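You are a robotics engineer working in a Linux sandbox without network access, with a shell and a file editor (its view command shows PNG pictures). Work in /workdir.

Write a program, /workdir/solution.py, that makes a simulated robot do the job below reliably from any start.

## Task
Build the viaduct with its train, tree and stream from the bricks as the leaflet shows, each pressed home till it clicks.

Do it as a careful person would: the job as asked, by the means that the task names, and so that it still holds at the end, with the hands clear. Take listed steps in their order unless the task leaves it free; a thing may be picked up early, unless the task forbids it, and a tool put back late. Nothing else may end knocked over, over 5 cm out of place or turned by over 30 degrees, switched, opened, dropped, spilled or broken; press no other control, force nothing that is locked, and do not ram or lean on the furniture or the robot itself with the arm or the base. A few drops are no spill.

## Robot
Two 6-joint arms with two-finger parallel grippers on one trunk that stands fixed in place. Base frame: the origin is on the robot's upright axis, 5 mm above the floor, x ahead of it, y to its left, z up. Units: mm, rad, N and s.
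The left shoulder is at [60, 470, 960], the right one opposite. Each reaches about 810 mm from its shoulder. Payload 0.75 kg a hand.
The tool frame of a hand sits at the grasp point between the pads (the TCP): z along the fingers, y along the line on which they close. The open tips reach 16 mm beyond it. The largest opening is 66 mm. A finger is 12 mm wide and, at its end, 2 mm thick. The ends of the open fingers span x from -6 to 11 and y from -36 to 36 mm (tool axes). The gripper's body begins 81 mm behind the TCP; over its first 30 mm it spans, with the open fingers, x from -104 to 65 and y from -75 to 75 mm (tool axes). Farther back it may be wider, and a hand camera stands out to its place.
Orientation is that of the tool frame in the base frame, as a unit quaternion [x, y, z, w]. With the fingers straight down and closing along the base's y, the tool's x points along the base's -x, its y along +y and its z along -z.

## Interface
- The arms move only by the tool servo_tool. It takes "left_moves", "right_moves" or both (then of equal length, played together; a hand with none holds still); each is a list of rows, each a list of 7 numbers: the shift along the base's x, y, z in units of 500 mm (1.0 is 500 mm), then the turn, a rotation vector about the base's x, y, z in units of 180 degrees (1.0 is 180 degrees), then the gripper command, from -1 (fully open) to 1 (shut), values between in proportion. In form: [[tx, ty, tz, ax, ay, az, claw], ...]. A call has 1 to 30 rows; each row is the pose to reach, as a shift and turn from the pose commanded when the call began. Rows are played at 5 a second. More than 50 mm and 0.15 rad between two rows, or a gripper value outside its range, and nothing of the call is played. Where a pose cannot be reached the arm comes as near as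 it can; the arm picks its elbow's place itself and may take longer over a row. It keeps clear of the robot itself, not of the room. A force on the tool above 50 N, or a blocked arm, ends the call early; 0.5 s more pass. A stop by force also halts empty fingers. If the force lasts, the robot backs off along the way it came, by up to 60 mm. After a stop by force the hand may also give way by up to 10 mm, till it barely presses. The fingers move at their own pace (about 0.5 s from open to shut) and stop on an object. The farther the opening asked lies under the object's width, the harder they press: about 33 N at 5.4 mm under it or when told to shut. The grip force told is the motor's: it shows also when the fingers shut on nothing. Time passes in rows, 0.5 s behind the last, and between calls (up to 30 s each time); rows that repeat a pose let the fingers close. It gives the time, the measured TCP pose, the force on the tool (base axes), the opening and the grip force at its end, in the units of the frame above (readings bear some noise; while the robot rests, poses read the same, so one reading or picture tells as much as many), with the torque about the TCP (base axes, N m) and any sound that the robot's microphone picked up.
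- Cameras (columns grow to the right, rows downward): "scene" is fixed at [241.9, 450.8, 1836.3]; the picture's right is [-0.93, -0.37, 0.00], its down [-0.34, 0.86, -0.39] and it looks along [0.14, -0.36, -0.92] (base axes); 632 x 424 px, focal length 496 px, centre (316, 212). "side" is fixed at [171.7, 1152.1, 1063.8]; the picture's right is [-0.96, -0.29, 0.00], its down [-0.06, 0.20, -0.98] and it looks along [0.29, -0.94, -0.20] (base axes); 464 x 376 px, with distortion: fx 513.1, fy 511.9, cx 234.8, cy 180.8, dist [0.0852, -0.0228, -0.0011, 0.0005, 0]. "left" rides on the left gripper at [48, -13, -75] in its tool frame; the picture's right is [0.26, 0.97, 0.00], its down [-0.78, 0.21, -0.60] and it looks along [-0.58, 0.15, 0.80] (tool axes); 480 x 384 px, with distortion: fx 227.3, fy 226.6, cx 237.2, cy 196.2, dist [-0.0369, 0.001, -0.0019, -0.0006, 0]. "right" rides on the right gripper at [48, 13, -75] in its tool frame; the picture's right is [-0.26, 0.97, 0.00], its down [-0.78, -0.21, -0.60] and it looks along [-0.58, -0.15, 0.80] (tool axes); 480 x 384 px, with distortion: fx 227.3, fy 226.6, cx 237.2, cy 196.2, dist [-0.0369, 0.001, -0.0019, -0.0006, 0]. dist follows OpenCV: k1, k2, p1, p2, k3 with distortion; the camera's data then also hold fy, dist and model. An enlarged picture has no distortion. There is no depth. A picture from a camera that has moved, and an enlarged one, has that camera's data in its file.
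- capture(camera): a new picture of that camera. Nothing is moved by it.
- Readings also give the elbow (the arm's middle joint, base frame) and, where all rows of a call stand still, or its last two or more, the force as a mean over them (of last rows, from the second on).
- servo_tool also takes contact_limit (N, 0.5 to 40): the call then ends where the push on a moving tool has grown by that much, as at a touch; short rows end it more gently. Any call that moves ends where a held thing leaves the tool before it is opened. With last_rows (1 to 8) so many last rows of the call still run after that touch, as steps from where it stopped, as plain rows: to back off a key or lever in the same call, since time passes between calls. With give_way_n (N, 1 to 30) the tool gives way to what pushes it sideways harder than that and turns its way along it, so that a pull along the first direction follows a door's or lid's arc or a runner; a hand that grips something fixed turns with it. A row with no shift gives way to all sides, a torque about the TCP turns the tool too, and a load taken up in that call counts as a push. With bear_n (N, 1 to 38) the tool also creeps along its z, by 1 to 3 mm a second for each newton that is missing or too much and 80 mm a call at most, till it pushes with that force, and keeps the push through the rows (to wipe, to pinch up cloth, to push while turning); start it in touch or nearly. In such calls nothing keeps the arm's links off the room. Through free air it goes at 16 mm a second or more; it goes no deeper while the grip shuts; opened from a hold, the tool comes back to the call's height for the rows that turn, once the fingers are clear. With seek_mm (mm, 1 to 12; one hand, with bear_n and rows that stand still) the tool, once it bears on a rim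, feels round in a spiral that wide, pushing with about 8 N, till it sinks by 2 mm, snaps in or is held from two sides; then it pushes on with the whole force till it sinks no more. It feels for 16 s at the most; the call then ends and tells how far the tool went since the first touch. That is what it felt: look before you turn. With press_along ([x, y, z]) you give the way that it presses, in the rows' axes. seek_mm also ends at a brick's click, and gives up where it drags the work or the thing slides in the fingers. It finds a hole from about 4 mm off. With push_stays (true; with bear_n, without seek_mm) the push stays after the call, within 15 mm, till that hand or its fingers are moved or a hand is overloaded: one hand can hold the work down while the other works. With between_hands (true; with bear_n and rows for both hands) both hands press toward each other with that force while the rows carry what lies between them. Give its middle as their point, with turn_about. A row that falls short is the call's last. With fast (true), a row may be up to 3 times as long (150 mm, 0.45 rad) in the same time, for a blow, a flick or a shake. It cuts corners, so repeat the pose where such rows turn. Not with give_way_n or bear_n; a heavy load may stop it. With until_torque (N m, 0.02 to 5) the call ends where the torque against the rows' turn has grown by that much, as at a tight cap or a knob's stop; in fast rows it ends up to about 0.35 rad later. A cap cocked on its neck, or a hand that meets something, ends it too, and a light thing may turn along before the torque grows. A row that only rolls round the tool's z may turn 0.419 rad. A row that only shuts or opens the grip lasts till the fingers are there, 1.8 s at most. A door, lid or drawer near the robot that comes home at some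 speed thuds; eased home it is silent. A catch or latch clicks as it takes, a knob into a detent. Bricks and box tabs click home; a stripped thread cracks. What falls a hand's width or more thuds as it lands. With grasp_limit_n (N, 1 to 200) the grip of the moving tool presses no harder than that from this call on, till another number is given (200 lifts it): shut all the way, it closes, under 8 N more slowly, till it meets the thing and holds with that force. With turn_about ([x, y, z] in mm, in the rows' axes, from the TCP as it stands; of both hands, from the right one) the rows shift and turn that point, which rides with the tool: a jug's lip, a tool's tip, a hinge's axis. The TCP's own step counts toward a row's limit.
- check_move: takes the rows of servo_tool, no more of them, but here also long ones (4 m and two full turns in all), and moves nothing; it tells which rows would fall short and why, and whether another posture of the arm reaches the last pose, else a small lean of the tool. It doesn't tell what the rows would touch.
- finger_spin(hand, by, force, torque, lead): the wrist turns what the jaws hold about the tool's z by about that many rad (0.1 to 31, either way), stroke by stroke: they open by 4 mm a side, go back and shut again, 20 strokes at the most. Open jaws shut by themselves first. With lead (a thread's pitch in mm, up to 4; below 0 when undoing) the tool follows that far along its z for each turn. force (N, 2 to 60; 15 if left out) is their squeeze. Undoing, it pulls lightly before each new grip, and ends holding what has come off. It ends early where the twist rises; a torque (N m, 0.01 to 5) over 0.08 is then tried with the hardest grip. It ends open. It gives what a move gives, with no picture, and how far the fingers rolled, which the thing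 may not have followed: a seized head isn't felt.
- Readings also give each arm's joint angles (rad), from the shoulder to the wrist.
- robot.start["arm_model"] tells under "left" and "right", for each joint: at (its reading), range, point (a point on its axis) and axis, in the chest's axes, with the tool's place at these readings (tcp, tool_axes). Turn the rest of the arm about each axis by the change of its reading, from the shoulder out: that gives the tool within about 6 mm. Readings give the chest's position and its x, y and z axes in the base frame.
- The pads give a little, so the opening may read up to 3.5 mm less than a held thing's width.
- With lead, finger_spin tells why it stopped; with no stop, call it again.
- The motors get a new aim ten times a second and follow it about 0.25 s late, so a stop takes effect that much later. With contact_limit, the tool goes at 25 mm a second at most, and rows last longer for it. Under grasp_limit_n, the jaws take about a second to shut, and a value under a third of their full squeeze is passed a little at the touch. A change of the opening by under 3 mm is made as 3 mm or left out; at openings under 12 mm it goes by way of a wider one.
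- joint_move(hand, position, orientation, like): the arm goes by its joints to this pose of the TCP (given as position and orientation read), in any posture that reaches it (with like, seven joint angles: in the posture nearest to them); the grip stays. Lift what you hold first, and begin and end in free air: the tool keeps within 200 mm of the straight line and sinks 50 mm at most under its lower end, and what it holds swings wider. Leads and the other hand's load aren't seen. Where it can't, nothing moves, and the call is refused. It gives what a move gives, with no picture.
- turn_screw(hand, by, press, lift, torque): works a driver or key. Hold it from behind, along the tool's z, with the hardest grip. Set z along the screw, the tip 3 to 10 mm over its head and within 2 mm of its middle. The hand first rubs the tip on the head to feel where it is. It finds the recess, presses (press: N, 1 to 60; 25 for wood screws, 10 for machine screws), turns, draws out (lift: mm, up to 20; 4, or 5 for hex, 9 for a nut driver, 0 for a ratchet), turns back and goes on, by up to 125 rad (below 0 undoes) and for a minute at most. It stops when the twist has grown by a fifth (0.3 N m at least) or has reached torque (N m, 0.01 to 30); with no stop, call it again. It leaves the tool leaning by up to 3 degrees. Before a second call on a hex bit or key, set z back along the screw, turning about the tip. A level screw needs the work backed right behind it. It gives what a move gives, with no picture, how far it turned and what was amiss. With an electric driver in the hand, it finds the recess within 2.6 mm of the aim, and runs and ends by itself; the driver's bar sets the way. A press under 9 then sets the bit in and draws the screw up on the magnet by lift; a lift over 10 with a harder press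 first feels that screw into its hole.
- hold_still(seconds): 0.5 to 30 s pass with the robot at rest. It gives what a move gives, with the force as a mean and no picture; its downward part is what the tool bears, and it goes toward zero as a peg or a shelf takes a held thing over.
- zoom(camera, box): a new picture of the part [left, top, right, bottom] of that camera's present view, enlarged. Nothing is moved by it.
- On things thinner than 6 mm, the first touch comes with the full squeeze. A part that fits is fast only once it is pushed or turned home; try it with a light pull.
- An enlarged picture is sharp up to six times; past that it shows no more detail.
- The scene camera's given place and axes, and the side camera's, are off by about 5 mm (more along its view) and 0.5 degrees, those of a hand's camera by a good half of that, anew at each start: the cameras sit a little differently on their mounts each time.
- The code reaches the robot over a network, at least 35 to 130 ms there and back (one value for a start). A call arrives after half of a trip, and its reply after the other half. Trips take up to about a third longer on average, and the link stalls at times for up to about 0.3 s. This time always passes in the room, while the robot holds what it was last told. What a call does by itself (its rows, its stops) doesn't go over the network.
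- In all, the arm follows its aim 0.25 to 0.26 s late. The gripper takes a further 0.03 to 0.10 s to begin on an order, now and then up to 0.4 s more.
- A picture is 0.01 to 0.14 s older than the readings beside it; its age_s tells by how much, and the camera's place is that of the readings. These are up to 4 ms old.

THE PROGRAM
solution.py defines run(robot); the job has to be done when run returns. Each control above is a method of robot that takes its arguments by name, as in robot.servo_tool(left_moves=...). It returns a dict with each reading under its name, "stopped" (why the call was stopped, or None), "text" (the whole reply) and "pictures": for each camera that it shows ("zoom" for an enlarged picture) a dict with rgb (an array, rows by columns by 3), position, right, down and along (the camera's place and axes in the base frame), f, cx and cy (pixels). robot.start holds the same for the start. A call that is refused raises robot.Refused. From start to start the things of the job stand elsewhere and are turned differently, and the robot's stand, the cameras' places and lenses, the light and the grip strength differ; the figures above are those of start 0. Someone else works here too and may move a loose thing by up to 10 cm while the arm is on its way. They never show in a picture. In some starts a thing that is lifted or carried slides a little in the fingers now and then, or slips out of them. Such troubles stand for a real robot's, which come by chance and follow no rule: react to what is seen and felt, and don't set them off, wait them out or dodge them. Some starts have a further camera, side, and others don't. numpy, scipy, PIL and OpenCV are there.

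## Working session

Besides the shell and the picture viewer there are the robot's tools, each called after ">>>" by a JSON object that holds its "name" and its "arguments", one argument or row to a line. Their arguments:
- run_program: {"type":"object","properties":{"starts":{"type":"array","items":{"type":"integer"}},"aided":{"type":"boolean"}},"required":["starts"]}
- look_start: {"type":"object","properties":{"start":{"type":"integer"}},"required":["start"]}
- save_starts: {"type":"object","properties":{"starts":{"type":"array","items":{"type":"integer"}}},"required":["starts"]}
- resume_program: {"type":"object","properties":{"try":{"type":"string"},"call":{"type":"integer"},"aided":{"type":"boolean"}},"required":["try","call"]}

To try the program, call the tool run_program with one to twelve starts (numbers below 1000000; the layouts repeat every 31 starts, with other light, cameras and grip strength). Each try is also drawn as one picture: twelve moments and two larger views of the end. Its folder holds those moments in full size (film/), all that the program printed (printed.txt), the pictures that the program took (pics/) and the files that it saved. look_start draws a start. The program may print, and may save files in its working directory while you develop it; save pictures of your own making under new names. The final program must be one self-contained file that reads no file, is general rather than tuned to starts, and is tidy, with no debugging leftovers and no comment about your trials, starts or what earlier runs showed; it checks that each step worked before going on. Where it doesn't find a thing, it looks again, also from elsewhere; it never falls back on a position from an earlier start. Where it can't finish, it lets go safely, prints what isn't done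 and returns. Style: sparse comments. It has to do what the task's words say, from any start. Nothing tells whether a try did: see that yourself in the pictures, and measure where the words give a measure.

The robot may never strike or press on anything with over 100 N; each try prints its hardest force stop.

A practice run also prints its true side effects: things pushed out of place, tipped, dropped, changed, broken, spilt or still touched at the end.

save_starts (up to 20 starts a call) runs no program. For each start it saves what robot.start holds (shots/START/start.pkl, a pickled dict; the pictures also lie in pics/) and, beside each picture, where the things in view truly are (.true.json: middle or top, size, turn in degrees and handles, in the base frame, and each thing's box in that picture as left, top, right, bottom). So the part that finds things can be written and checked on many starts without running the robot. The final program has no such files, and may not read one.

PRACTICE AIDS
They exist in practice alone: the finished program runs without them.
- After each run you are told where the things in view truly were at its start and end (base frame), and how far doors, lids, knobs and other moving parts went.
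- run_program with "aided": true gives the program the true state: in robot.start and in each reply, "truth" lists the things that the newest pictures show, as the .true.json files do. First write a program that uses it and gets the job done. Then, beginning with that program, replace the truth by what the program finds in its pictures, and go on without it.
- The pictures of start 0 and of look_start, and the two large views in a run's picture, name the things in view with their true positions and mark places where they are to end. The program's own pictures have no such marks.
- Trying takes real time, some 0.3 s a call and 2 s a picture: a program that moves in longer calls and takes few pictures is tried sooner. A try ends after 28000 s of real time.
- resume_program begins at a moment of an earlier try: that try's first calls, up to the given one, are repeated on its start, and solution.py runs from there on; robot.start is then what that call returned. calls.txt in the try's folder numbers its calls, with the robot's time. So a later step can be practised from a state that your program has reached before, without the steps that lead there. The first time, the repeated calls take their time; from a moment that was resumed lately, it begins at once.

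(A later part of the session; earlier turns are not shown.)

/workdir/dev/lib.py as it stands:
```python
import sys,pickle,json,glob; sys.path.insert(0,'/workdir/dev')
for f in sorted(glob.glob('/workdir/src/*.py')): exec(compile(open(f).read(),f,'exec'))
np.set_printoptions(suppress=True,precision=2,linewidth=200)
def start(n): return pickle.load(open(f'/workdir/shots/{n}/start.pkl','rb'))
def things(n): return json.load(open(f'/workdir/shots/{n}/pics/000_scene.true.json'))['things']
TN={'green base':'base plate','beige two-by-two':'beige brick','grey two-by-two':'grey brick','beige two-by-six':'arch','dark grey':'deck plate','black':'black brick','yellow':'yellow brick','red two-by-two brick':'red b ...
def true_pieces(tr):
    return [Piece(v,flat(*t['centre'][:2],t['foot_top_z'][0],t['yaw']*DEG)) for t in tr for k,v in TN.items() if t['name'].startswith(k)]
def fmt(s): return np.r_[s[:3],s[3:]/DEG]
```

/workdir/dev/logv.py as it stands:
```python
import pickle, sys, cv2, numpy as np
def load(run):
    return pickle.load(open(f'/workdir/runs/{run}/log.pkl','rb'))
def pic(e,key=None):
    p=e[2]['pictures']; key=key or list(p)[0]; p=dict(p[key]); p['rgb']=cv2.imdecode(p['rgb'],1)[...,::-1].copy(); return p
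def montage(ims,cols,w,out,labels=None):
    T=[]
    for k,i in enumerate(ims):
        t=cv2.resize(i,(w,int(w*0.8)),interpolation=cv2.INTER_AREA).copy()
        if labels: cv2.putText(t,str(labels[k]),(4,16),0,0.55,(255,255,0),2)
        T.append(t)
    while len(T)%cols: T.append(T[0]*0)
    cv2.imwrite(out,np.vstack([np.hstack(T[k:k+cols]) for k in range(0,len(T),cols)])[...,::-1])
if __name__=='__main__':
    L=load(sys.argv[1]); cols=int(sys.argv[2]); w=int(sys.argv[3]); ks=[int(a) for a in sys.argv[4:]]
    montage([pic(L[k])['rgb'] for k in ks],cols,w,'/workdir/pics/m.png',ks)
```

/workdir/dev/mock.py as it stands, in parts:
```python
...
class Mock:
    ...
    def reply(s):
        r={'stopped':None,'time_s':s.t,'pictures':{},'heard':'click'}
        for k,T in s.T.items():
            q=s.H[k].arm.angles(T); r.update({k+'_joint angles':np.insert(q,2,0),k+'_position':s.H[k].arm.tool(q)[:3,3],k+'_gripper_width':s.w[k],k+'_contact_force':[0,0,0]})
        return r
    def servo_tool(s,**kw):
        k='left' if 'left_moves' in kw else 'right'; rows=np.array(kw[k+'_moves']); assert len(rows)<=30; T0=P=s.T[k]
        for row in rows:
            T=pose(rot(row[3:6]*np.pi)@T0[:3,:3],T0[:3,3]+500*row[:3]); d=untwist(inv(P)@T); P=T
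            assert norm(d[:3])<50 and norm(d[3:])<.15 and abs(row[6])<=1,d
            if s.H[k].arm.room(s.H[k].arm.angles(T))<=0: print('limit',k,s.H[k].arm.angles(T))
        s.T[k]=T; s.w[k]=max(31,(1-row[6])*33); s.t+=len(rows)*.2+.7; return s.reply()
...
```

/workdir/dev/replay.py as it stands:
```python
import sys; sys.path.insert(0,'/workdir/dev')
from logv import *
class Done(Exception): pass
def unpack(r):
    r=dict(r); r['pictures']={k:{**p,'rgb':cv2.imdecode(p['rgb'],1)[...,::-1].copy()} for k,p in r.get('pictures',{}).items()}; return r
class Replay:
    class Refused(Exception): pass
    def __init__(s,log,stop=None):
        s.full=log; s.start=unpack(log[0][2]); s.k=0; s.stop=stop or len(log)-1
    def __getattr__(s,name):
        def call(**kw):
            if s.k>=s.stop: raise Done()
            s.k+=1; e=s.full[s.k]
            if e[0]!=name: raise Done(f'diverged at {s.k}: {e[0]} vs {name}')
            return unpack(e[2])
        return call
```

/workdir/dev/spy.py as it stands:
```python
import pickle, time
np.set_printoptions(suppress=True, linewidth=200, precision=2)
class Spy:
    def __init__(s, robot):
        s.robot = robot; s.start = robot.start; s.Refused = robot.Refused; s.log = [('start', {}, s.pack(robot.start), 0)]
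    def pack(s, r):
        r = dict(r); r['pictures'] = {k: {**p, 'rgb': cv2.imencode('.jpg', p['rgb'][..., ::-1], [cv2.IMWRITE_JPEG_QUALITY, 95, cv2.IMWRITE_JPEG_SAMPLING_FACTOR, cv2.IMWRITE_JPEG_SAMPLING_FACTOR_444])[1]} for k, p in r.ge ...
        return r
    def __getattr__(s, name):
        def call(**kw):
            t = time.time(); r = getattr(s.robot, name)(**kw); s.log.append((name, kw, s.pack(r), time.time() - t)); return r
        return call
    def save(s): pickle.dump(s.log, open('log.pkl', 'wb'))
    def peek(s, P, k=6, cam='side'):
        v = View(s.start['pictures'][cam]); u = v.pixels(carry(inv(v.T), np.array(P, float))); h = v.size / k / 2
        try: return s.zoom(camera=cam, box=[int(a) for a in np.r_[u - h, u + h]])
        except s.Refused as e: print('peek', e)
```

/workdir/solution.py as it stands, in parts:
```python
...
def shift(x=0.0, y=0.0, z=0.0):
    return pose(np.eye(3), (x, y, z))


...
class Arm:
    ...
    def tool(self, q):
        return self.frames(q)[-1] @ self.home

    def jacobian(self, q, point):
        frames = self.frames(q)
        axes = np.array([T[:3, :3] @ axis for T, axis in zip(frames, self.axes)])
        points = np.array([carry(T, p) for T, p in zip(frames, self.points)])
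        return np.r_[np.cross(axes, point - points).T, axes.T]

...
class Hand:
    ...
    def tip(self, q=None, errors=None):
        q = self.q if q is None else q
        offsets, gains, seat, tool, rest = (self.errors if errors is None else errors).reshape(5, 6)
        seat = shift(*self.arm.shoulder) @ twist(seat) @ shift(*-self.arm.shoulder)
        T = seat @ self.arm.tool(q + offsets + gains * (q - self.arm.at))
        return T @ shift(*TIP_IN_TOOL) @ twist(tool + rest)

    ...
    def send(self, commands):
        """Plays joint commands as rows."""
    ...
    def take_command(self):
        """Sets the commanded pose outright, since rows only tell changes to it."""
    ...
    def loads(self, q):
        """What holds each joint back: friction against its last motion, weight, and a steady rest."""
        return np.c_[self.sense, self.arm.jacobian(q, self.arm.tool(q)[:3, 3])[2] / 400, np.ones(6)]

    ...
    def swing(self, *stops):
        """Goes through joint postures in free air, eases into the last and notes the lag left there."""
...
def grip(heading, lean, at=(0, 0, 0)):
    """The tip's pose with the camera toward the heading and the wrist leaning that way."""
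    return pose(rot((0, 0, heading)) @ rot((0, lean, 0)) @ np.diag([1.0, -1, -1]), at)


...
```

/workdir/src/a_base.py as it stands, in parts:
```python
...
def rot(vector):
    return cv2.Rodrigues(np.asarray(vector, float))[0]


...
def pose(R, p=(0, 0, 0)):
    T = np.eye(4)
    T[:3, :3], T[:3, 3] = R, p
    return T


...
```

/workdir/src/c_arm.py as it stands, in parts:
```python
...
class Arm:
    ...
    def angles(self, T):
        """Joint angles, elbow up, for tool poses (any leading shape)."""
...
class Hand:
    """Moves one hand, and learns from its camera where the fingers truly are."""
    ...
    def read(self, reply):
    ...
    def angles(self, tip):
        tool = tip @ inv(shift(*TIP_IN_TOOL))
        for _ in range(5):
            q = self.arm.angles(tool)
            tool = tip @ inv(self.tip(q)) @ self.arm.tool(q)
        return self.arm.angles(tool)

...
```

```bash
cd /workdir && sed -i "s/'heard':'click'}/'heard':'click' if s.n==6 else None}/; s/s.t=0$/s.t=s.n=0/; s/T0=P=s.T\[k\]/T0=P=s.T[k]; s.n=len(rows)/" dev/mock.py
```

```text
(no output)
```

>>> {"name": "run_program", "arguments": {
  "starts": [3,0],
  "aided": true
}}

```text
start 3: the program ran to its end; ended at 278 s after 277 calls; force stops 3, the hardest at 62 N; side effects: viaduct is still touched; picture: runs/015_start3/film.png
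truly, at the start (base frame, mm): green base plate middle [369.0, 164.0, 750.0], turned -90.0 degrees; beige two-by-two brick middle [483.0, 264.0, 756.0], turned 83.0 degrees; beige two-by-two brick middle [318.0, 3.0, 756.0], turned -42.0 degrees; beige two-by-two brick middle [559.0, -224.0, 756.0], turned 138.0 degrees; grey two-by-two brick middle [503.0, -7.0, 756.0], turned -98.0 degrees; grey two-by-two brick middle [281.0, -201.0, 756.0], turned -154.0 degrees; grey two-by-two brick middle [569.0, 83.0, 756.0], turned -121.0 degrees; beige two-by-six arch brick middle [566.0, -156.0, 756.0], turned 160.0 degrees; beige two-by-six arch brick middle [324.0, -111.0, 756.0], turned 74.0 degrees; dark grey two-by-four building plate middle [497.0, 340.0, 750.0], turned 84.0 degrees; dark grey two-by-four building plate middle [434.0, 349.0, 750.0], turned -102.0 degrees; dark grey two-by-four building plate middle [544.0, 246.0, 750.0], turned -126.0 degrees; black two-by-four brick middle [437.0, -31.0, 756.0], turned -81.0 degrees; yellow two-by-three brick middle [359.0, 345.0, 756.0], turned 157.0 degrees; red two-by-two brick middle [359.0, -251.0, 756.0], turned 58.0 degrees; red two-by-two sloped brick middle [623.0, 321.0, 756.0], turned 77.0 degrees
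truly, at the end (base frame, mm): green base plate middle [544.0, 148.0, 750.0], turned 161.0 degrees; beige two-by-two brick middle [629.0, 102.0, 763.0], turned -109.0 degrees; beige two-by-two brick middle [538.0, 133.0, 763.0], turned 161.0 degrees; beige two-by-two brick middle [448.0, 164.0, 763.0], turned 71.0 degrees; grey two-by-two brick middle [629.0, 102.0, 782.0], turned -19.0 degrees; grey two-by-two brick middle [605.0, 79.0, 820.0], turned 67.0 degrees; grey two-by-two brick middle [629.0, 101.0, 802.0], turned -109.0 degrees; beige two-by-six arch brick middle [566.0, -157.0, 756.0], turned 160.0 degrees; beige two-by-six arch brick middle [324.0, -111.0, 756.0], turned 74.0 degrees; dark grey two-by-four building plate middle [498.0, 340.0, 750.0], turned 84.0 degrees; dark grey two-by-four building plate middle [435.0, 349.0, 750.0], turned -102.0 degrees; dark grey two-by-four building plate middle [544.0, 246.0, 750.0], turned -126.0 degrees; black two-by-four brick middle [401.0, -24.0, 756.0], turned -49.0 degrees; yellow two-by-three brick middle [359.0, 345.0, 756.0], turned 157.0 degrees; red two-by-two brick middle [359.0, -252.0, 756.0], turned 58.0 degrees; red two-by-two sloped brick middle [624.0, 321.0, 756.0], turned 77.0 degrees
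grey brick: stopped in row 4 (left hand): the force on the tool passed its limit at 62 N (the readings are from after the stop); the commanded pose is now the measured one; looking again
grey brick: stopped in row 3 (left hand): the force on the tool passed its limit at 54 N (the readings are from after the stop); the commanded pose is now the measured one; looking again
grey brick: stopped in row 3 (left hand): the force on the tool passed its limit at 53 N (the readings are from after the stop); the commanded pose is now the measured one; looking again
grey brick: the base plate is not where it was; looking again
EXC ~~~~~~~~~~^^
  File "solution.py", line 1388, in _r
    if NREC[0]>3: raise RuntimeError('too many troubles')
                  ^^^^^^^^^^^^^^^^^^^^^^^^^^^^^^^^^^^^^^^
RuntimeError: too many troubles

start 0: the program ran to its end; ended at 453 s after 423 calls; force stops 0; side effects: none; picture: runs/015_start0/film.png
truly, at the start (base frame, mm): green base plate middle [434.0, 136.0, 743.0], turned 77.0 degrees; beige two-by-two brick middle [597.0, 312.0, 749.0], turned 100.0 degrees; beige two-by-two brick middle [429.0, -200.0, 749.0], turned 90.0 degrees; beige two-by-two brick middle [476.0, -87.0, 749.0], turned 86.0 degrees; grey two-by-two brick middle [569.0, 158.0, 749.0], turned 171.0 degrees; grey two-by-two brick middle [355.0, -3.0, 749.0], turned 140.0 degrees; grey two-by-two brick middle [585.0, 231.0, 749.0], turned -155.0 degrees; beige two-by-six arch brick middle [388.0, -116.0, 749.0], turned -102.0 degrees; beige two-by-six arch brick middle [318.0, -115.0, 749.0], turned 96.0 degrees; dark grey two-by-four building plate middle [600.0, 404.0, 743.0], turned 177.0 degrees; dark grey two-by-four building plate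 middle [703.0, 320.0, 743.0], turned 169.0 degrees; dark grey two-by-four building plate middle [696.0, 257.0, 743.0], turned -16.0 degrees; black two-by-four brick middle [586.0, -183.0, 749.0], turned 53.0 degrees; yellow two-by-three brick middle [458.0, 427.0, 749.0], turned -101.0 degrees; red two-by-two brick middle [471.0, -149.0, 749.0], turned -41.0 degrees; red two-by-two sloped brick middle [696.0, 373.0, 749.0], turned -112.0 degrees
truly, at the end (base frame, mm): green base plate middle [452.0, 153.0, 743.0], turned 78.0 degrees; beige two-by-two brick middle [488.0, 244.0, 756.0], turned -12.0 degrees; beige two-by-two brick middle [468.0, 150.0, 756.0], turned -102.0 degrees; beige two-by-two brick middle [447.0, 56.0, 756.0], turned 78.0 degrees; grey two-by-two brick middle [570.0, 158.0, 749.0], turned 171.0 degrees; grey two-by-two brick middle [349.0, 47.0, 749.0], turned 139.0 degrees; grey two-by-two brick middle [508.0, 348.0, 749.0], turned -155.0 degrees; beige two-by-six arch brick middle [388.0, -116.0, 749.0], turned -102.0 degrees; beige two-by-six arch brick middle [318.0, -115.0, 749.0], turned 96.0 degrees; dark grey two-by-four building plate middle [601.0, 404.0, 743.0], turned 177.0 degrees; dark grey two-by-four building plate middle [703.0, 321.0, 743.0], turned 169.0 degrees; dark grey two-by-four building plate middle [697.0, 257.0, 743.0], turned -16.0 degrees; black two-by-four brick middle [586.0, -183.0, 749.0], turned 53.0 degrees; yellow two-by-three brick middle [458.0, 427.0, 749.0], turned -101.0 degrees; red two-by-two brick middle [471.0, -149.0, 749.0], turned -41.0 degrees; red two-by-two sloped brick middle [696.0, 374.0, 749.0], turned -112.0 degrees
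beige brick: the fingers did not get hold of it; looking again
beige brick: it does not find its studs; looking again
beige brick: it does not find its studs; looking again
solution.py:1008: RuntimeWarning: Mean of empty slice.
  options = grasps(self.piece, (-12, 0, 10, 20, 28), self.site.joints(self.target)[:, 0].mean())
  ret = ret.dtype.type(ret / rcount)
Not finished: the grey brick could not be set in place. Still to do: grey brick, grey brick, grey brick, arch, arch, deck plate, deck plate, deck plate, yellow brick, black brick, red brick, red slope, white plate, blue plate, brown round brick, lime round brick.
```

```bash
cd /workdir; cut -c1-150 runs/015_start3/trace.txt | sed 's/  */ /g' | head -120
```

```text
#21 survey 19 of 19 table 728.2 [379. 178.]
#21 == ('beige brick', 1, 4, 0, 0) t=8 real=16
#21 lift left beige brick cost 0.5 [495. 278.] -6 lean -0 -> [395. 274. 735.]
#23 fingers 0.97
#27 sight beige brick [-0.7 0.9 0.2] hand [ 0.7 -1.2 0.7]
#28 reach [0.7 0.2 0.6]
#32 off [-0.14 -1.03 24.32 -0.69 -0.26 -0.26] hold [ 0.5 0.1 10.3] sh 0.95 base [380. 177.5] F -1.5
#34 off [ 0.58 -0.78 9.85 0.95 -0.05 -0.27] hold [ 0.4 0.1 10.1] sh 0.99 base [379.9 177.5] F 2.9
#36 off [-0.32 -5.08 4.78 -0.39 0.34 -0.15] hold [0.4 0. 9.9] sh 1.00 base [379.8 177.4] F 1.7
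#38 off [ 0.59 -1.61 6.86 -0.09 0.11 -0.22] hold [ 0.4 0. 10.1] sh 0.99 base [379.9 177.5] F 1.2
#40 off [ 0.12 0.11 2.63 0.15 -0.1 -0.1 ] hold [ 0.4 0. 10. ] sh 0.99 base [379.9 177.2] F 5.9
#41 ! click None
#41 press 20 True
#42 off [ 0.07 0.11 -0.07 0.24 -0.02 -0.23] hold [0.3 0. 8.3] sh 1.00 base [378.2 177.8] F 0.7
#44 == ('beige brick', 7, 4, 0, 0) t=36 real=68
#44 lift left beige brick cost 0.5 [330. 16.] -42 lean -0 -> [394. 178. 735.]
#46 sight beige brick [3.7 0. 0.1] hand [-2.4 0.4 1.4]
#48 sight beige brick [-0.2 0.2 -0.2] hand [ 0.3 -0.2 -0.1]
#49 reach [-0.6 -0.7 1.9]
#53 off [ 0.41 -1.84 24.78 0.01 -0.34 -0.71] hold [ 0.2 0.1 11.2] sh 0.99 base [379.2 176.8] F -2.4
#55 off [-0.36 -0.41 10.72 -0.23 -0.09 -0.21] hold [ 0.2 0.1 11.1] sh 0.98 base [379. 176.9] F 1.6
#57 off [ 0.44 1.58 8.01 0.19 -0.24 0. ] hold [ 0.2 0.1 11.1] sh 0.99 base [379. 176.9] F 1.6
#59 off [-0.55 1.29 4.29 0.22 -0.12 0.51] hold [ 0.2 0.1 11.1] sh 1.00 base [379.4 176.4] F 6.5
#61 off [-1.23 0.1 4.16 0.22 -0.29 -0.23] hold [ 0.1 0.1 11.1] sh 1.00 base [379.7 175.7] F 7.3
#63 off [ 0.07 0. 2.92 -0.24 0.12 -0.04] hold [ 0.1 0.2 11.1] sh 1.00 base [379.5 176. ] F 6.5
#64 ! click None
#64 press 20 True
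#65 off [ 0.11 -0.07 -0.15 0.15 -0.29 -0.01] hold [-0.1 0.3 10.8] sh 1.00 base [379.1 175.9] F 5.4
#67 == ('beige brick', 13, 4, 0, 0) t=58 real=119
#67 lift right beige brick cost 6.7 [ 572. -209.] -42 lean 20 -> [397. 80. 735.]
#70 fingers 1.00
#74 sight beige brick [-0.8 1.5 0. ] hand [ 0.1 -2.1 0.5]
#75 reach [0.2 0.2 0.6]
#79 sight base plate [-1.5 -1.4 -0.2] hand [2. 0. 0.9]
#79 off [-3.98 0.97 24.5 -0.2 0.44 0.75] hold [4.8 0.1 9.3] sh 1.00 base [377.7 177.4] F 1.5
#81 off [-0.3 0.36 11.03 0.41 -0.18 0.27] hold [4.8 0.1 9.4] sh 1.00 base [377.7 177.2] F 1.1
#83 off [-1.49 -1.98 4.21 -0.18 0.47 -0.05] hold [4.8 0. 9.4] sh 0.99 base [377.8 177.1] F 1.3
#85 off [ 0.93 -0.04 5.24 -0.1 0.13 0.2 ] hold [4.8 0.1 9.3] sh 1.00 base [377.6 177.1] F 1.4
#87 off [ 1.03 -0.24 4.31 0.55 -0.06 -0.17] hold [4.8 0.1 9.3] sh 1.00 base [378.3 178. ] F 2.9
#89 off [ 1.68 0.25 4.24 0.03 0.07 -0.35] hold [4.8 0.1 9.3] sh 1.00 base [378.2 178.1] F 2.9
#91 off [ 1.01 -0.41 4.37 0.58 -0.16 -0.49] hold [4.8 0.1 9.3] sh 1.00 base [379. 180.] F 6.6
#93 off [-1.74 -0.56 4.01 -0.11 -0.22 -0.1 ] hold [4.8 0. 9.4] sh 1.00 base [379.1 180.5] F 4.4
#95 off [-3.17 0.82 4.09 0.1 0.08 0.26] hold [4.8 0. 9.3] sh 1.00 base [379.6 181.3] F 5.0
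#97 off [-0.21 -0.35 3.8 -0.04 0.1 0.43] hold [4.8 0. 9.4] sh 1.00 base [379.4 181.6] F 2.6
#99 off [1.38 1.56 4.18 0.28 0.12 0.31] hold [4.8 0. 9.3] sh 0.99 base [379.3 181.1] F 2.2
#101 off [ 1.03 0.87 4.16 -0.02 0.19 -0.22] hold [4.8 0.1 9.3] sh 1.00 base [379.2 180.6] F 4.9
#103 off [ 1.23 0.77 4.19 -0.08 0.02 0.22] hold [4.8 0.1 9.3] sh 1.00 base [378.8 179.2] F 3.1
#105 off [ 0.68 -0.06 4.15 0.1 0.08 -0.25] hold [4.8 0. 9.3] sh 0.99 base [378.8 178.8] F 6.6
#107 off [-0.1 0.1 3.12 0.08 -0. 0.16] hold [4.7 0. 9.4] sh 1.00 base [378.1 177.4] F 5.6
#108 ! click None
#108 press 20 True
#109 off [-0.11 -0.01 -0.07 0.08 -0.01 0.02] hold [4.7 0. 9.2] sh 1.00 base [377.6 177. ] F 5.4
#111 == ('grey brick', 1, 4, 19.2, 0) t=99 real=223
#111 lift left grey brick cost 2.5 [499. 9.] -8 lean -12 -> [392. 273. 754.]
#114 sight grey brick [19. -0.1 0.2] hand [-0.3 -0.1 -0.1]
#116 sight grey brick [-0. 0.1 -0.1] hand [ 0. -0.1 0. ]
#118 sight grey brick [ 0.1 -0.1 -0. ] hand [-0. 0.1 -0. ]
#126 reach [-8.5 10. 3.3]
#130 off [ 4.81 -1.15 23.34 0.14 0.32 -2.06] hold [ 7.6 0.4 15.7] sh 0.98 base [378.8 176.8] F -1.4
#132 off [ 1.75 -0.5 7.5 0.22 -0.32 0.28] hold [ 7.6 0.3 15.6] sh 1.00 base [378.8 176.8] F 1.8
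#134 off [ 1.8 -1.47 5.55 -0.14 -0.48 0.36] hold [ 7.6 0.2 15.6] sh 1.00 base [378.8 176.9] F 1.2
#136 off [ 0.25 -0.66 4.63 0.06 -0.19 0.22] hold [ 7.6 0.2 15.6] sh 1.00 base [378.8 177. ] F 1.1
#138 off [-0.08 0.2 2.86 0.21 -0.03 0.01] hold [ 7.6 0.3 15.6] sh 1.00 base [379.3 177.1] F 4.3
#139 press 20 False
#140 off [-0.06 0.07 0.28 0.56 -0.71 -0.19] hold [ 8.1 -0.1 12.3] sh 1.00 base [376.8 176.8] F -0.2
#143 reach [-0.8 0.8 -1.8]
#144 ! click None
#145 press 28 False
#147 reach [-0.3 1.2 -0.6]
#149 ! None stopped in row 4 (left hand): the force on the tool passed its limit at 62 N (the readings are from after the stop); the commanded pose 
#149 TROUBLE stopped in row 4 (left hand): the force on the tool passed its limit at 62 N (the readings are from after the stop); the commanded pose i
#169 survey 15 of 16 table 728.2 [376. 173.]
#169 == ('grey brick', 1, 4, 19.2, 0) t=153 real=340
#169 lift left grey brick cost 5.4 [581. 97.] -31 lean 20 -> [386. 270. 754.]
#171 sight grey brick [ 0.7 1.4 -0. ] hand [-0.4 -0.3 -0.2]
#172 reach [-0.6 -1.5 0.1]
#176 off [ 2.97 3.03 32.62 -0.15 -0.85 0.52] hold [ 3.9 0.2 10.3] sh 0.99 base [376.6 172.8] F 2.1
#178 off [ 0.88 3.87 22.85 -0.73 0.21 -0.15] hold [3. 0.2 7.9] sh 0.96 base [379.4 171.1] F 32.5
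#180 off [-16.86 5.4 22.86 -0.8 -0.18 -1.13] hold [2.5 0.2 6.8] sh 0.97 base [384.8 183.5] F 42.6
#181 ! None stopped in row 3 (left hand): the force on the tool passed its limit at 54 N (the readings are from after the stop); the commanded pose 
#181 TROUBLE stopped in row 3 (left hand): the force on the tool passed its limit at 54 N (the readings are from after the stop); the commanded pose i
#205 survey 15 of 16 table 728.2 [392. 172.]
#205 == ('grey brick', 1, 4, 19.2, 0) t=190 real=406
#205 lift left grey brick cost 5.4 [581. 97.] -30 lean 20 -> [403. 269. 754.]
#207 sight grey brick [0.4 0.7 0. ] hand [-0.5 -0.4 -0.4]
#208 reach [-0.4 -1.2 2.4]
#212 off [ 1.37 2.13 31.6 0.55 -0.3 0.38] hold [ 4.1 0.3 11.9] sh 0.99 base [392.7 171.5] F 1.8
#214 off [ 0.89 1.51 23.02 -0.82 0.2 -0.06] hold [ 4.1 0.2 11.6] sh 0.96 base [396. 170.] F 29.4
#216 off [ 0.82 1.42 22.99 -0.82 -0.06 -0.55] hold [ 4.1 0.2 11.7] sh 0.95 base [398.9 168.5] F 32.9
#218 off [ 0.72 1.33 22.87 -1.21 -0.3 -0.52] hold [ 3.5 0.4 11.2] sh 0.95 base [406.2 164.5] F 45.2
#219 ! click None
#220 off [-0.29 -0.04 19.1 -0.89 0.66 -0.49] hold [1.7 0.2 5.9] sh 0.99 base [416.8 158.1] F 34.9
#222 off [-0.27 -0.04 19.14 -1.02 0.66 -0.5 ] hold [1.2 0.4 5.3] sh 0.95 base [429.7 150.7] F 41.6
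#224 off [-16.15 -0.14 18.84 -1.21 0.9 -0.73] hold [0.7 0.5 5.1] sh 0.95 base [441.8 158.9] F 35.2
#226 off [-15.73 -0.16 18.72 -1.17 0.45 -0.65] hold [-0.2 0.6 4.5] sh 0.93 base [450.3 159.4] F 35.5
#228 off [-16.29 -0.21 19.04 -1.53 1.14 -1.11] hold [-0.3 0.4 2.8] sh 0.90 base [452.7 159.7] F 42.4
#229 ! None stopped in row 3 (left hand): the force on the tool passed its limit at 53 N (the readings are from after the stop); the commanded pose 
#229 TROUBLE stopped in row 3 (left hand): the force on the tool passed its limit at 53 N (the readings are from after the stop); the commanded pose i
#230 ! pop None
#253 survey 14 of 16 table 728.2 [519. 154.]
#253 == ('grey brick', 1, 4, 19.2, 0) t=234 real=532
#253 lift right grey brick cost 13.5 [ 294. -187.] 27 lean -12 -> [328. 16. 728.]
#255 sight grey brick [-0.4 -1. 0.2] hand [0.1 0.8 0.1]
#257 reach [-2. 0.6 -1.2]
#263 == ('grey brick', 1, 4, 19.2, 0) t=254 real=558
#263 lift left grey brick cost 6.7 [328. 16.] -90 lean 20 -> [596. 94. 754.]
#266 sight grey brick [-2.5 -1.2 0. ] hand [ 0. -0.5 -1.5]
#271 reach [-0.9 1.1 -0.5]
#275 off [ 28.57 -15.61 38.26 -0.1 0.04 -7.54] hold [2.8 0.1 9.7] sh 1.00 base [538.8 165.6] F 8.3
#277 TROUBLE the base plate is not where it was
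#277 Traceback (most recent call last):
 File "solution.py", line 1100, in add
 if self.bring(entry):
 ~~~~~~~~~~^^^^^^^
 File "solution.py", line 1326, in g
 r = f(self, *a, **k)
 File "solution.py", line 1120, in bring
 self.place(move)
 ~~~~~~~~~~^^^^^^
 File "solution.py", line 1258, in place
```

```bash
cd /workdir; cut -c1-130 runs/015_start0/trace.txt | sed 's/  */ /g; s/ base \[[^]]*\]//' | head -75
```

```text
#19 survey 19 of 19 table 731.3 [431. 134.]
#19 == ('beige brick', 1, 4, 0, 0) t=10 real=17
#19 lift left beige brick cost 0.7 [595. 310.] 10 lean -0 -> [467. 224. 738.]
#21 fingers 1.00
#25 sight beige brick [-0. -0.1 -0.1] hand [-2.2 1. -3.9]
#26 reach [ 1. -0.8 -0.2]
#31 off [ 0.11 -4.62 22.76 0.24 0.29 0.49] hold [-0.3 0. 8.2] sh 0.99 F -2.1
#33 off [-1.37 -0.5 8.94 0.06 0.22 -0.08] hold [-0.3 0. 8.2] sh 0.99 F 1.7
#35 off [-0.66 -0.68 6.37 -0.49 0.2 0.01] hold [-0.3 0.1 8.2] sh 0.99 F 2.1
#37 off [0.03 1.95 4.3 0.32 0. 0.15] hold [-0.3 0.1 8.2] sh 0.97 F 4.1
#39 off [-0.08 0.76 4.24 0.2 -0.03 0.05] hold [-0.3 0.1 8.2] sh 0.97 F 9.1
#41 off [ 0.05 0.05 3.29 -0.15 0.14 -0.03] hold [-0.3 0.1 8.2] sh 0.97 F 5.5
#42 press 20 False
#43 off [ 0.01 0.02 0.15 -0.22 0.25 0.12] hold [-0.3 0.1 8.2] sh 0.97 F 7.9
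#46 reach [-0.9 1.3 -1.6]
#47 ! click None
#48 press 28 False
#50 reach [-1.2 -0.1 -0.6]
#52 press 38 False
#53 == ('beige brick', 7, 4, 0, 0) t=59 real=104
#53 lift right beige brick cost 8.4 [ 427. -204.] 0 lean -0 -> [440. -32. 731.]
#56 fingers 1.00
#60 sight beige brick [-0.5 -0.8 -0.1] hand [1. 1.6 0.2]
#61 reach [-1.8 -1.2 -1. ]
#68 == ('beige brick', 7, 4, 0, 0) t=91 real=141
#68 lift left beige brick cost 1.8 [440. -32.] -120 lean 10 -> [448. 130. 738.]
#71 sight beige brick [-5. 19.4 -0.9] hand [-0.7 -0.3 1. ]
#73 sight beige brick [ 2. -1.2 -0.3] hand [ 2. 0.3 -0. ]
#75 sight beige brick [-0.9 0.4 0.2] hand [-1.5 -0.5 0.2]
#83 reach [-14.5 16.7 1.6]
#85 TROUBLE the fingers did not get hold of it
#102 survey 18 of 18 table 731.3 [433. 133.]
#102 == ('beige brick', 7, 4, 0, 0) t=120 real=175
#102 lift left beige brick cost 3.4 [480. -25.] 44 lean 20 -> [448. 129. 738.]
#104 sight beige brick [-0.1 -0.3 -0.1] hand [-0.1 0.3 -0.3]
#107 reach [0.7 1.1 0.1]
#111 off [-3.42 -0.38 24.58 -0.05 0.79 -0.45] hold [ 2.1 -0. 8.7] sh 0.97 F -3.1
#113 off [-0.76 0.14 8.86 -0.2 0.07 -0.11] hold [ 2.1 -0. 8.7] sh 1.00 F 0.8
#115 off [-0.83 1.19 5.84 -0.02 -0.09 0.12] hold [2. 0. 8.7] sh 1.00 F 1.8
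#117 off [-0.93 0.83 4.39 -0.16 -0.11 0.02] hold [2. 0.1 8.8] sh 1.00 F 5.8
#119 off [-0.79 1.61 4.38 -0.24 -0.07 0.29] hold [2. 0. 8.7] sh 1.00 F 8.4
#121 off [-0.1 -0.12 3.2 0.17 0.35 -0.01] hold [2. 0.1 8.8] sh 1.00 F 6.0
#122 ! click None
#122 press 20 True
#123 off [-0.11 -0.19 0.21 -0.25 0.4 -0.05] hold [1.9 0.1 8.8] sh 1.00 F 7.3
#125 == ('beige brick', 13, 4, 0, 0) t=149 real=224
#125 lift right beige brick cost 2.8 [475. -91.] -4 lean -12 -> [431. 32. 738.]
#128 sight beige brick [-0.4 -1. 0.1] hand [ 0.2 0.5 -0.3]
#129 reach [ 0.3 -0.2 -0.8]
#133 off [ 0.47 1.39 25.17 0.49 -0.55 -0.31] hold [-1.4 -0. 8.2] sh 0.98 F 1.8
#135 off [ 0.75 1.39 14.87 0.27 -0.55 0.39] hold [-1.4 0. 8.1] sh 0.98 F 1.4
#137 off [-2.12 -0.5 5.35 -0.15 0.41 0.2 ] hold [-1.4 -0.1 8.1] sh 1.00 F 1.9
#139 off [-1.01 -0.96 4.52 -0.11 0.14 0.19] hold [-1.4 -0.1 8.2] sh 1.00 F 5.1
#141 off [-0.95 -1.09 4.31 0.32 0.04 -0.08] hold [-1.5 -0.2 8.2] sh 1.00 F 6.7
#143 off [ 1.71 1.34 4.42 0.21 -0.31 0.17] hold [-1.4 -0.1 8.2] sh 0.98 F 3.5
#145 off [ 0.74 -0.49 4.46 -0.4 0.09 0.07] hold [-1.4 -0.1 8.2] sh 1.00 F 4.0
#147 off [ 1.05 0.49 4.48 -0.08 0.01 -0.05] hold [-1.4 -0.1 8.1] sh 0.98 F 4.2
#149 off [ 1.71 1.39 4.37 0.03 -0.01 0.16] hold [-1.4 -0. 8.1] sh 0.98 F 4.9
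#151 off [ 1.28 0.33 4.35 0.11 0.17 -0.39] hold [-1.4 -0.1 8.1] sh 0.98 F 6.2
#153 off [ 1.98 0.82 4.54 -0.22 0.04 0.25] hold [-1.3 -0. 8.1] sh 0.98 F 1.8
#155 off [ 0.87 -1.46 4.73 -0.19 -0. 0.11] hold [-1.3 -0. 8.1] sh 1.00 F 2.1
#157 off [ 0.98 -1.41 4.57 0.08 -0.07 -0.4 ] hold [-1.3 -0. 8.1] sh 1.00 F 2.3
#159 off [-2.19 -0.51 4.72 -0.16 0.01 -0.12] hold [-1.3 -0. 8.1] sh 0.98 F 3.9
#161 off [-0.71 2.95 5.52 0.38 -0.26 -0.09] hold [-1.3 0. 8.1] sh 0.98 F 2.3
#163 off [-0.98 2.15 4.57 0.46 -0.3 0.23] hold [-1.3 -0. 8. ] sh 0.98 F 9.3
#165 off [-1.15 1.2 4.56 0.15 0.2 0.25] hold [-1.3 -0. 8.1] sh 0.98 F 5.7
#167 off [-1.49 0.37 4.69 0.16 0.07 0.06] hold [-1.3 -0. 8.1] sh 0.98 F 5.5
#169 off [-1.44 0.27 4.77 -0.15 0.1 0.28] hold [-1.4 -0. 8.1] sh 0.98 F 7.7
#171 off [ 1.11 -0.55 4.58 0.57 -0.02 -0.13] hold [-1.3 0. 8. ] sh 0.98 F 9.8
#173 off [ 1.25 -2.78 4.68 -0.19 0.24 -0.07] hold [-1.3 -0. 8.1] sh 0.98 F 7.8
#175 off [ 1.91 -1.67 4.6 -0.11 -0.06 -0.75] hold [-1.3 -0. 8. ] sh 0.98 F 7.4
#177 off [ 2.12 -1.11 4.47 0.02 -0.06 -0.14] hold [-1.2 -0.1 8. ] sh 0.98 F 9.5
#179 off [ 0.6 -2.33 4.42 0.27 -0.34 0.19] hold [-1.2 -0. 8. ] sh 0.98 F 12.4
#181 off [-0.72 -4.78 4.4 0.41 -0.24 0.04] hold [-1.1 -0. 8. ] sh 0.98 F 10.9
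#183 off [-2.35 -6.52 4.52 0.12 -0.19 -0.19] hold [-1.1 0. 8. ] sh 0.98 F 11.4
```

```bash
cd /workdir
cat > /tmp/a.py <<'EOF'
exec(open('/workdir/dev/lib.py').read())
from replay import *
np.set_printoptions(precision=1)
for V in (0,4):
    E=[]
    for run in ('013_start9','013_start13','013_start15','013_start26'):
        rec,fr=pickle.load(open(f'/workdir/runs/{run}/rec.pkl','rb'))
        e=np.array([r[3] for r in rec if r[0]==V and r[1]>=2])*1e3; print(V,run,e.std(0),np.abs(e.mean(0)), fr[0][:,0]*1e3)
L=load('015_start0'); r=Replay(L); h=Hand(r,'right')
for k,e in enumerate(L[:185]):
    if e[0]=='joint_move' and e[1]['hand']=='right': h.command=pose(Rotation.from_quat(e[1]['orientation']).as_matrix(),e[1]['position'])
    if e[0]=='servo_tool' and 'right_moves' in e[1]:
        row=np.array(e[1]['right_moves'][-1]); h.command=pose(rot(row[3:6]*np.pi)@h.command[:3,:3],h.command[:3,3]+row[:3]*500); q=h.q; h.read(e[2])
        if k>130: print(k,'dq',(h.q-q)*1e3,'lead',(h.arm.angles(h.command)-h.q)*1e3)
print(h.q)
EOF
python3 /tmp/a.py
```

```text
0 013_start9 [0.9 2.1 4.1 1.8 4.7 3.7] [0.2 1.5 0.8 0.5 0.5 1. ] [ 1.6  7.5  6.5  1.6  1.9 -0.1]
0 013_start13 [1.3 1.2 6.1 1.2 3.6 2.3] [0.2 3.  0.1 0.4 0.  0. ] [0.5 8.7 6.9 3.7 3.1 1.5]
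0 013_start15 [1.3 2.3 3.4 2.2 3.3 4. ] [0.8 0.6 0.2 1.1 0.2 0.7] [1.6 9.4 6.9 2.4 3.1 0.9]
0 013_start26 [2.4 0.9 4.1 1.3 2.5 2.7] [0.  0.9 1.8 0.3 0.  0.6] [2.7 7.6 8.5 2.3 1.7 2.5]
4 013_start9 [2.1 0.7 3.1 1.7 4.  4.7] [0.8 0.3 0.1 1.5 0.2 1.6] [ 1.6  7.5  6.5  1.6  1.9 -0.1]
4 013_start13 [2.1 3.7 3.6 4.5 4.1 7.7] [0.  0.8 0.9 0.1 1.5 0.1] [0.5 8.7 6.9 3.7 3.1 1.5]
4 013_start15 [2.1 0.7 2.3 1.  2.4 4.9] [0.2 2.6 0.  0.2 0.4 1. ] [1.6 9.4 6.9 2.4 3.1 0.9]
4 013_start26 [1.7 1.5 2.9 1.8 2.3 2.6] [0.3 1.5 1.  0.4 0.9 1. ] [2.7 7.6 8.5 2.3 1.7 2.5]
131 dq [ -0.5 -66.7  -3.1  -8.5  65.7  17. ] lead [ -3.2 -35.7 -22.4  -2.   12.7   3.6]
132 dq [ 221.1  256.2 -490.5  -82.3  185.7  424. ] lead [  2.7  -7.7 -16.5  -4.2   2.8   2.8]
134 dq [ -1.   23.5 -11.8   2.3  -5.6 -12. ] lead [ -3.7   0.1 -18.2   7.9   6.4  -3. ]
136 dq [-0.9 15.  -2.9  9.8  1.7  0. ] lead [ -3.3  -7.  -11.1   0.5   1.5  -1.3]
138 dq [  0.    0.3   6.4  -5.  -12.9  -2. ] lead [ -3.5  -9.3 -17.9   0.2  12.6   2.9]
140 dq [ -0.4   0.5   1.2  -0.1 -12.   -0. ] lead [ -2.6   6.4 -34.7  -2.3  22.9   3.6]
142 dq [ -0.3  27.5 -56.6  -7.1  30.6   0. ] lead [ -2.1  -0.4 -19.5   0.6  13.6   2.8]
144 dq [-0.1  0.2 -1.9  0.6 14.   4. ] lead [ -2.1   1.8 -22.7   2.    7.2   0.7]
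146 dq [-0.6  3.7 -7.9  1.9 -0.3  1. ] lead [ -0.8 -10.1   2.3   0.6  -4.2   1.2]
148 dq [ -0.7  15.5 -30.2   1.8  15.1  -3. ] lead [ -0.3 -25.4  32.2   0.2 -18.9   3. ]
150 dq [-0.4 -7.4 15.6  1.2 -9.   5. ] lead [  1.  -15.4  11.2  -0.5  -3.7   1.1]
152 dq [ 0.1 -2.1  2.6 -3.2  5.4 -5. ] lead [  2.3 -12.2   6.2   0.2  -6.9   1.6]
154 dq [  0.  -31.2  62.2  -0.  -30.5   3. ] lead [  3.2  -5.  -14.6   1.3  -2.    4.1]
156 dq [  0.1  -5.2  11.7   0.  -12.2   7. ] lead [ 3.7 -6.9 -7.5  1.7 -1.   1. ]
158 dq [  5.2   7.9 -17.3  -0.2  13.7  -0. ] lead [-0.6 -8.  -4.1  2.4 -6.1 -2.2]
160 dq [ -0.5   6.8 -14.7   1.9  -3.7  -0. ] lead [-2.1 -4.5 -6.   2.4  3.  -6.8]
162 dq [-0.6  1.5  0.6  1.4 -2.1 -8. ] lead [-4.4 -7.7  2.1  4.5  2.2 -1.9]
164 dq [-3.2  4.5 -9.1  6.3 12.7 -2. ] lead [-2.9 -2.9 -8.3 -1.8  6.   1. ]
166 dq [ 0.9 -8.5 16.6 -2.3 -8.7  2. ] lead [ -4.9   2.4 -18.3  -1.9  11.6   2. ]
168 dq [-0.  -0.8  0.1 -2.   5.4 -0. ] lead [ -5.9   8.4 -24.8  -0.7   9.9   0.2]
170 dq [ -5.5  -3.4   9.7   5.4 -15.5  -4. ] lead [ -1.7   4.2 -14.4  -6.4  10.8   6.9]
172 dq [ -1.1  24.3 -52.2  -5.3  43.2   2. ] lead [ 0.7  0.3 -4.5 -2.9 -2.4  5.6]
174 dq [  2.4  26.3 -52.7  -8.9  24.   14. ] lead [ 0.7 -1.6  2.6  1.4 -5.8 -4.9]
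176 dq [ -0.2  28.3 -57.2  -0.   31.8 -11. ] lead [ 2.5  0.3  4.6  1.1 -7.5 -0.8]
178 dq [ 1.9  2.7 -4.3 -1.  -1.9 -5. ] lead [  3.   22.4 -38.3  -0.5  25.3   5.9]
180 dq [ 0.4 -2.9  5.8  0.1  1.3  2. ] lead [  3.4  25.3 -44.    0.7  35.2   6.5]
182 dq [ 1.5  2.1 -6.4 -1.9 11.8  9. ] lead [  4.   23.2 -37.7  -0.1  29.3   1.2]
184 dq [  1.2  12.9 -26.6  -0.3  20.9   3. ] lead [  2.5  10.1 -11.    2.1  11.3  -1. ]
[0.9 1.2 0.5 0.1 1.3 2.7]
```

```bash
cd /workdir && cat > dev/e9.py <<'EOF'
def run(robot):
    rec=[]; rng=np.random.default_rng(1)
    for side in ('left','right'):
        h=Hand(robot,side); h.take_command(); s=np.sign(h.arm.shoulder[1])
        h.swing(h.angles(grip(s*np.pi/2,0,(400,s*230,930))),h.angles(grip(s*np.pi/2,0,(400,s*170,830))))
        def centre(): h.sense=np.zeros(6); return (h.loads(h.q)*h.friction).sum(1)
        for name,mask,amps in (('wrist',[0,0,0,1,1,1],(12,20,32)),('j1',[1,0,0,0,0,0],(8,16)),('j2',[0,1,0,0,0,0],(34,)),('j3',[0,0,1,0,0,0],(28,))):
            mask=np.array(mask)
            for a in amps:
                c0=h.q+centre()
                for n in range(9):
                    c=c0+mask*rng.uniform(-3e-3,3e-3,6); h.send([c-mask*a*1e-3]*(1+(n>4))+[c])
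                    rec.append((side,name,a,n,c,h.q,np.array(h.reply[side+'_position']),h.arm.tool(c)[:3,3],h.arm.jacobian(h.q,h.arm.tool(h.q)[:3,3])))
        h.swing(h.angles(shift(z=150)@h.tip()),h.angles(h.berth))
    pickle.dump(rec,open('rec.pkl','wb'))
EOF
cat src/*.py dev/spy.py dev/e9.py > solution.py; cat > /tmp/a.py <<'EOF'
exec(open('/workdir/dev/lib.py').read())
class R: pass
r=R(); r.start=start(0); h=Hand(r,'left'); rng=np.random.default_rng(0)
Q=h.q+rng.uniform(-.5,.5,(200,6)); print(np.abs([h.arm.angles(h.arm.tool(q))-q for q in Q]).max(0)*1e3)
EOF
python3 /tmp/a.py
```

```text
[0.46 0.21 0.48 0.82 0.6  0.7 ]
```

>>> {"name": "run_program", "arguments": {
  "starts": [0],
  "aided": true
}}

```text
start 0: the program ran to its end; ended at 162 s after 132 calls; force stops 0; side effects: none; picture: runs/016_start0/film.png
truly, at the start (base frame, mm): green base plate middle [434.0, 136.0, 743.0], turned 77.0 degrees; beige two-by-two brick middle [597.0, 312.0, 749.0], turned 100.0 degrees; beige two-by-two brick middle [429.0, -200.0, 749.0], turned 90.0 degrees; beige two-by-two brick middle [476.0, -87.0, 749.0], turned 86.0 degrees; grey two-by-two brick middle [569.0, 158.0, 749.0], turned 171.0 degrees; grey two-by-two brick middle [355.0, -3.0, 749.0], turned 140.0 degrees; grey two-by-two brick middle [585.0, 231.0, 749.0], turned -155.0 degrees; beige two-by-six arch brick middle [388.0, -116.0, 749.0], turned -102.0 degrees; beige two-by-six arch brick middle [318.0, -115.0, 749.0], turned 96.0 degrees; dark grey two-by-four building plate middle [600.0, 404.0, 743.0], turned 177.0 degrees; dark grey two-by-four building plate middle [703.0, 320.0, 743.0], turned 169.0 degrees; dark grey two-by-four building plate middle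 [696.0, 257.0, 743.0], turned -16.0 degrees; black two-by-four brick middle [586.0, -183.0, 749.0], turned 53.0 degrees; yellow two-by-three brick middle [458.0, 427.0, 749.0], turned -101.0 degrees; red two-by-two brick middle [471.0, -149.0, 749.0], turned -41.0 degrees; red two-by-two sloped brick middle [696.0, 373.0, 749.0], turned -112.0 degrees
truly, at the end (base frame, mm): green base plate middle [434.0, 136.0, 743.0], turned 77.0 degrees; beige two-by-two brick middle [597.0, 312.0, 749.0], turned 100.0 degrees; beige two-by-two brick middle [429.0, -200.0, 749.0], turned 90.0 degrees; beige two-by-two brick middle [476.0, -87.0, 749.0], turned 86.0 degrees; grey two-by-two brick middle [569.0, 158.0, 749.0], turned 171.0 degrees; grey two-by-two brick middle [355.0, -3.0, 749.0], turned 140.0 degrees; grey two-by-two brick middle [585.0, 231.0, 749.0], turned -155.0 degrees; beige two-by-six arch brick middle [388.0, -116.0, 749.0], turned -102.0 degrees; beige two-by-six arch brick middle [318.0, -115.0, 749.0], turned 96.0 degrees; dark grey two-by-four building plate middle [600.0, 404.0, 743.0], turned 177.0 degrees; dark grey two-by-four building plate middle [703.0, 320.0, 743.0], turned 169.0 degrees; dark grey two-by-four building plate middle [696.0, 257.0, 743.0], turned -16.0 degrees; black two-by-four brick middle [586.0, -183.0, 749.0], turned 53.0 degrees; yellow two-by-three brick middle [458.0, 427.0, 749.0], turned -101.0 degrees; red two-by-two brick middle [471.0, -149.0, 749.0], turned -41.0 degrees; red two-by-two sloped brick middle [696.0, 373.0, 749.0], turned -112.0 degrees
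```

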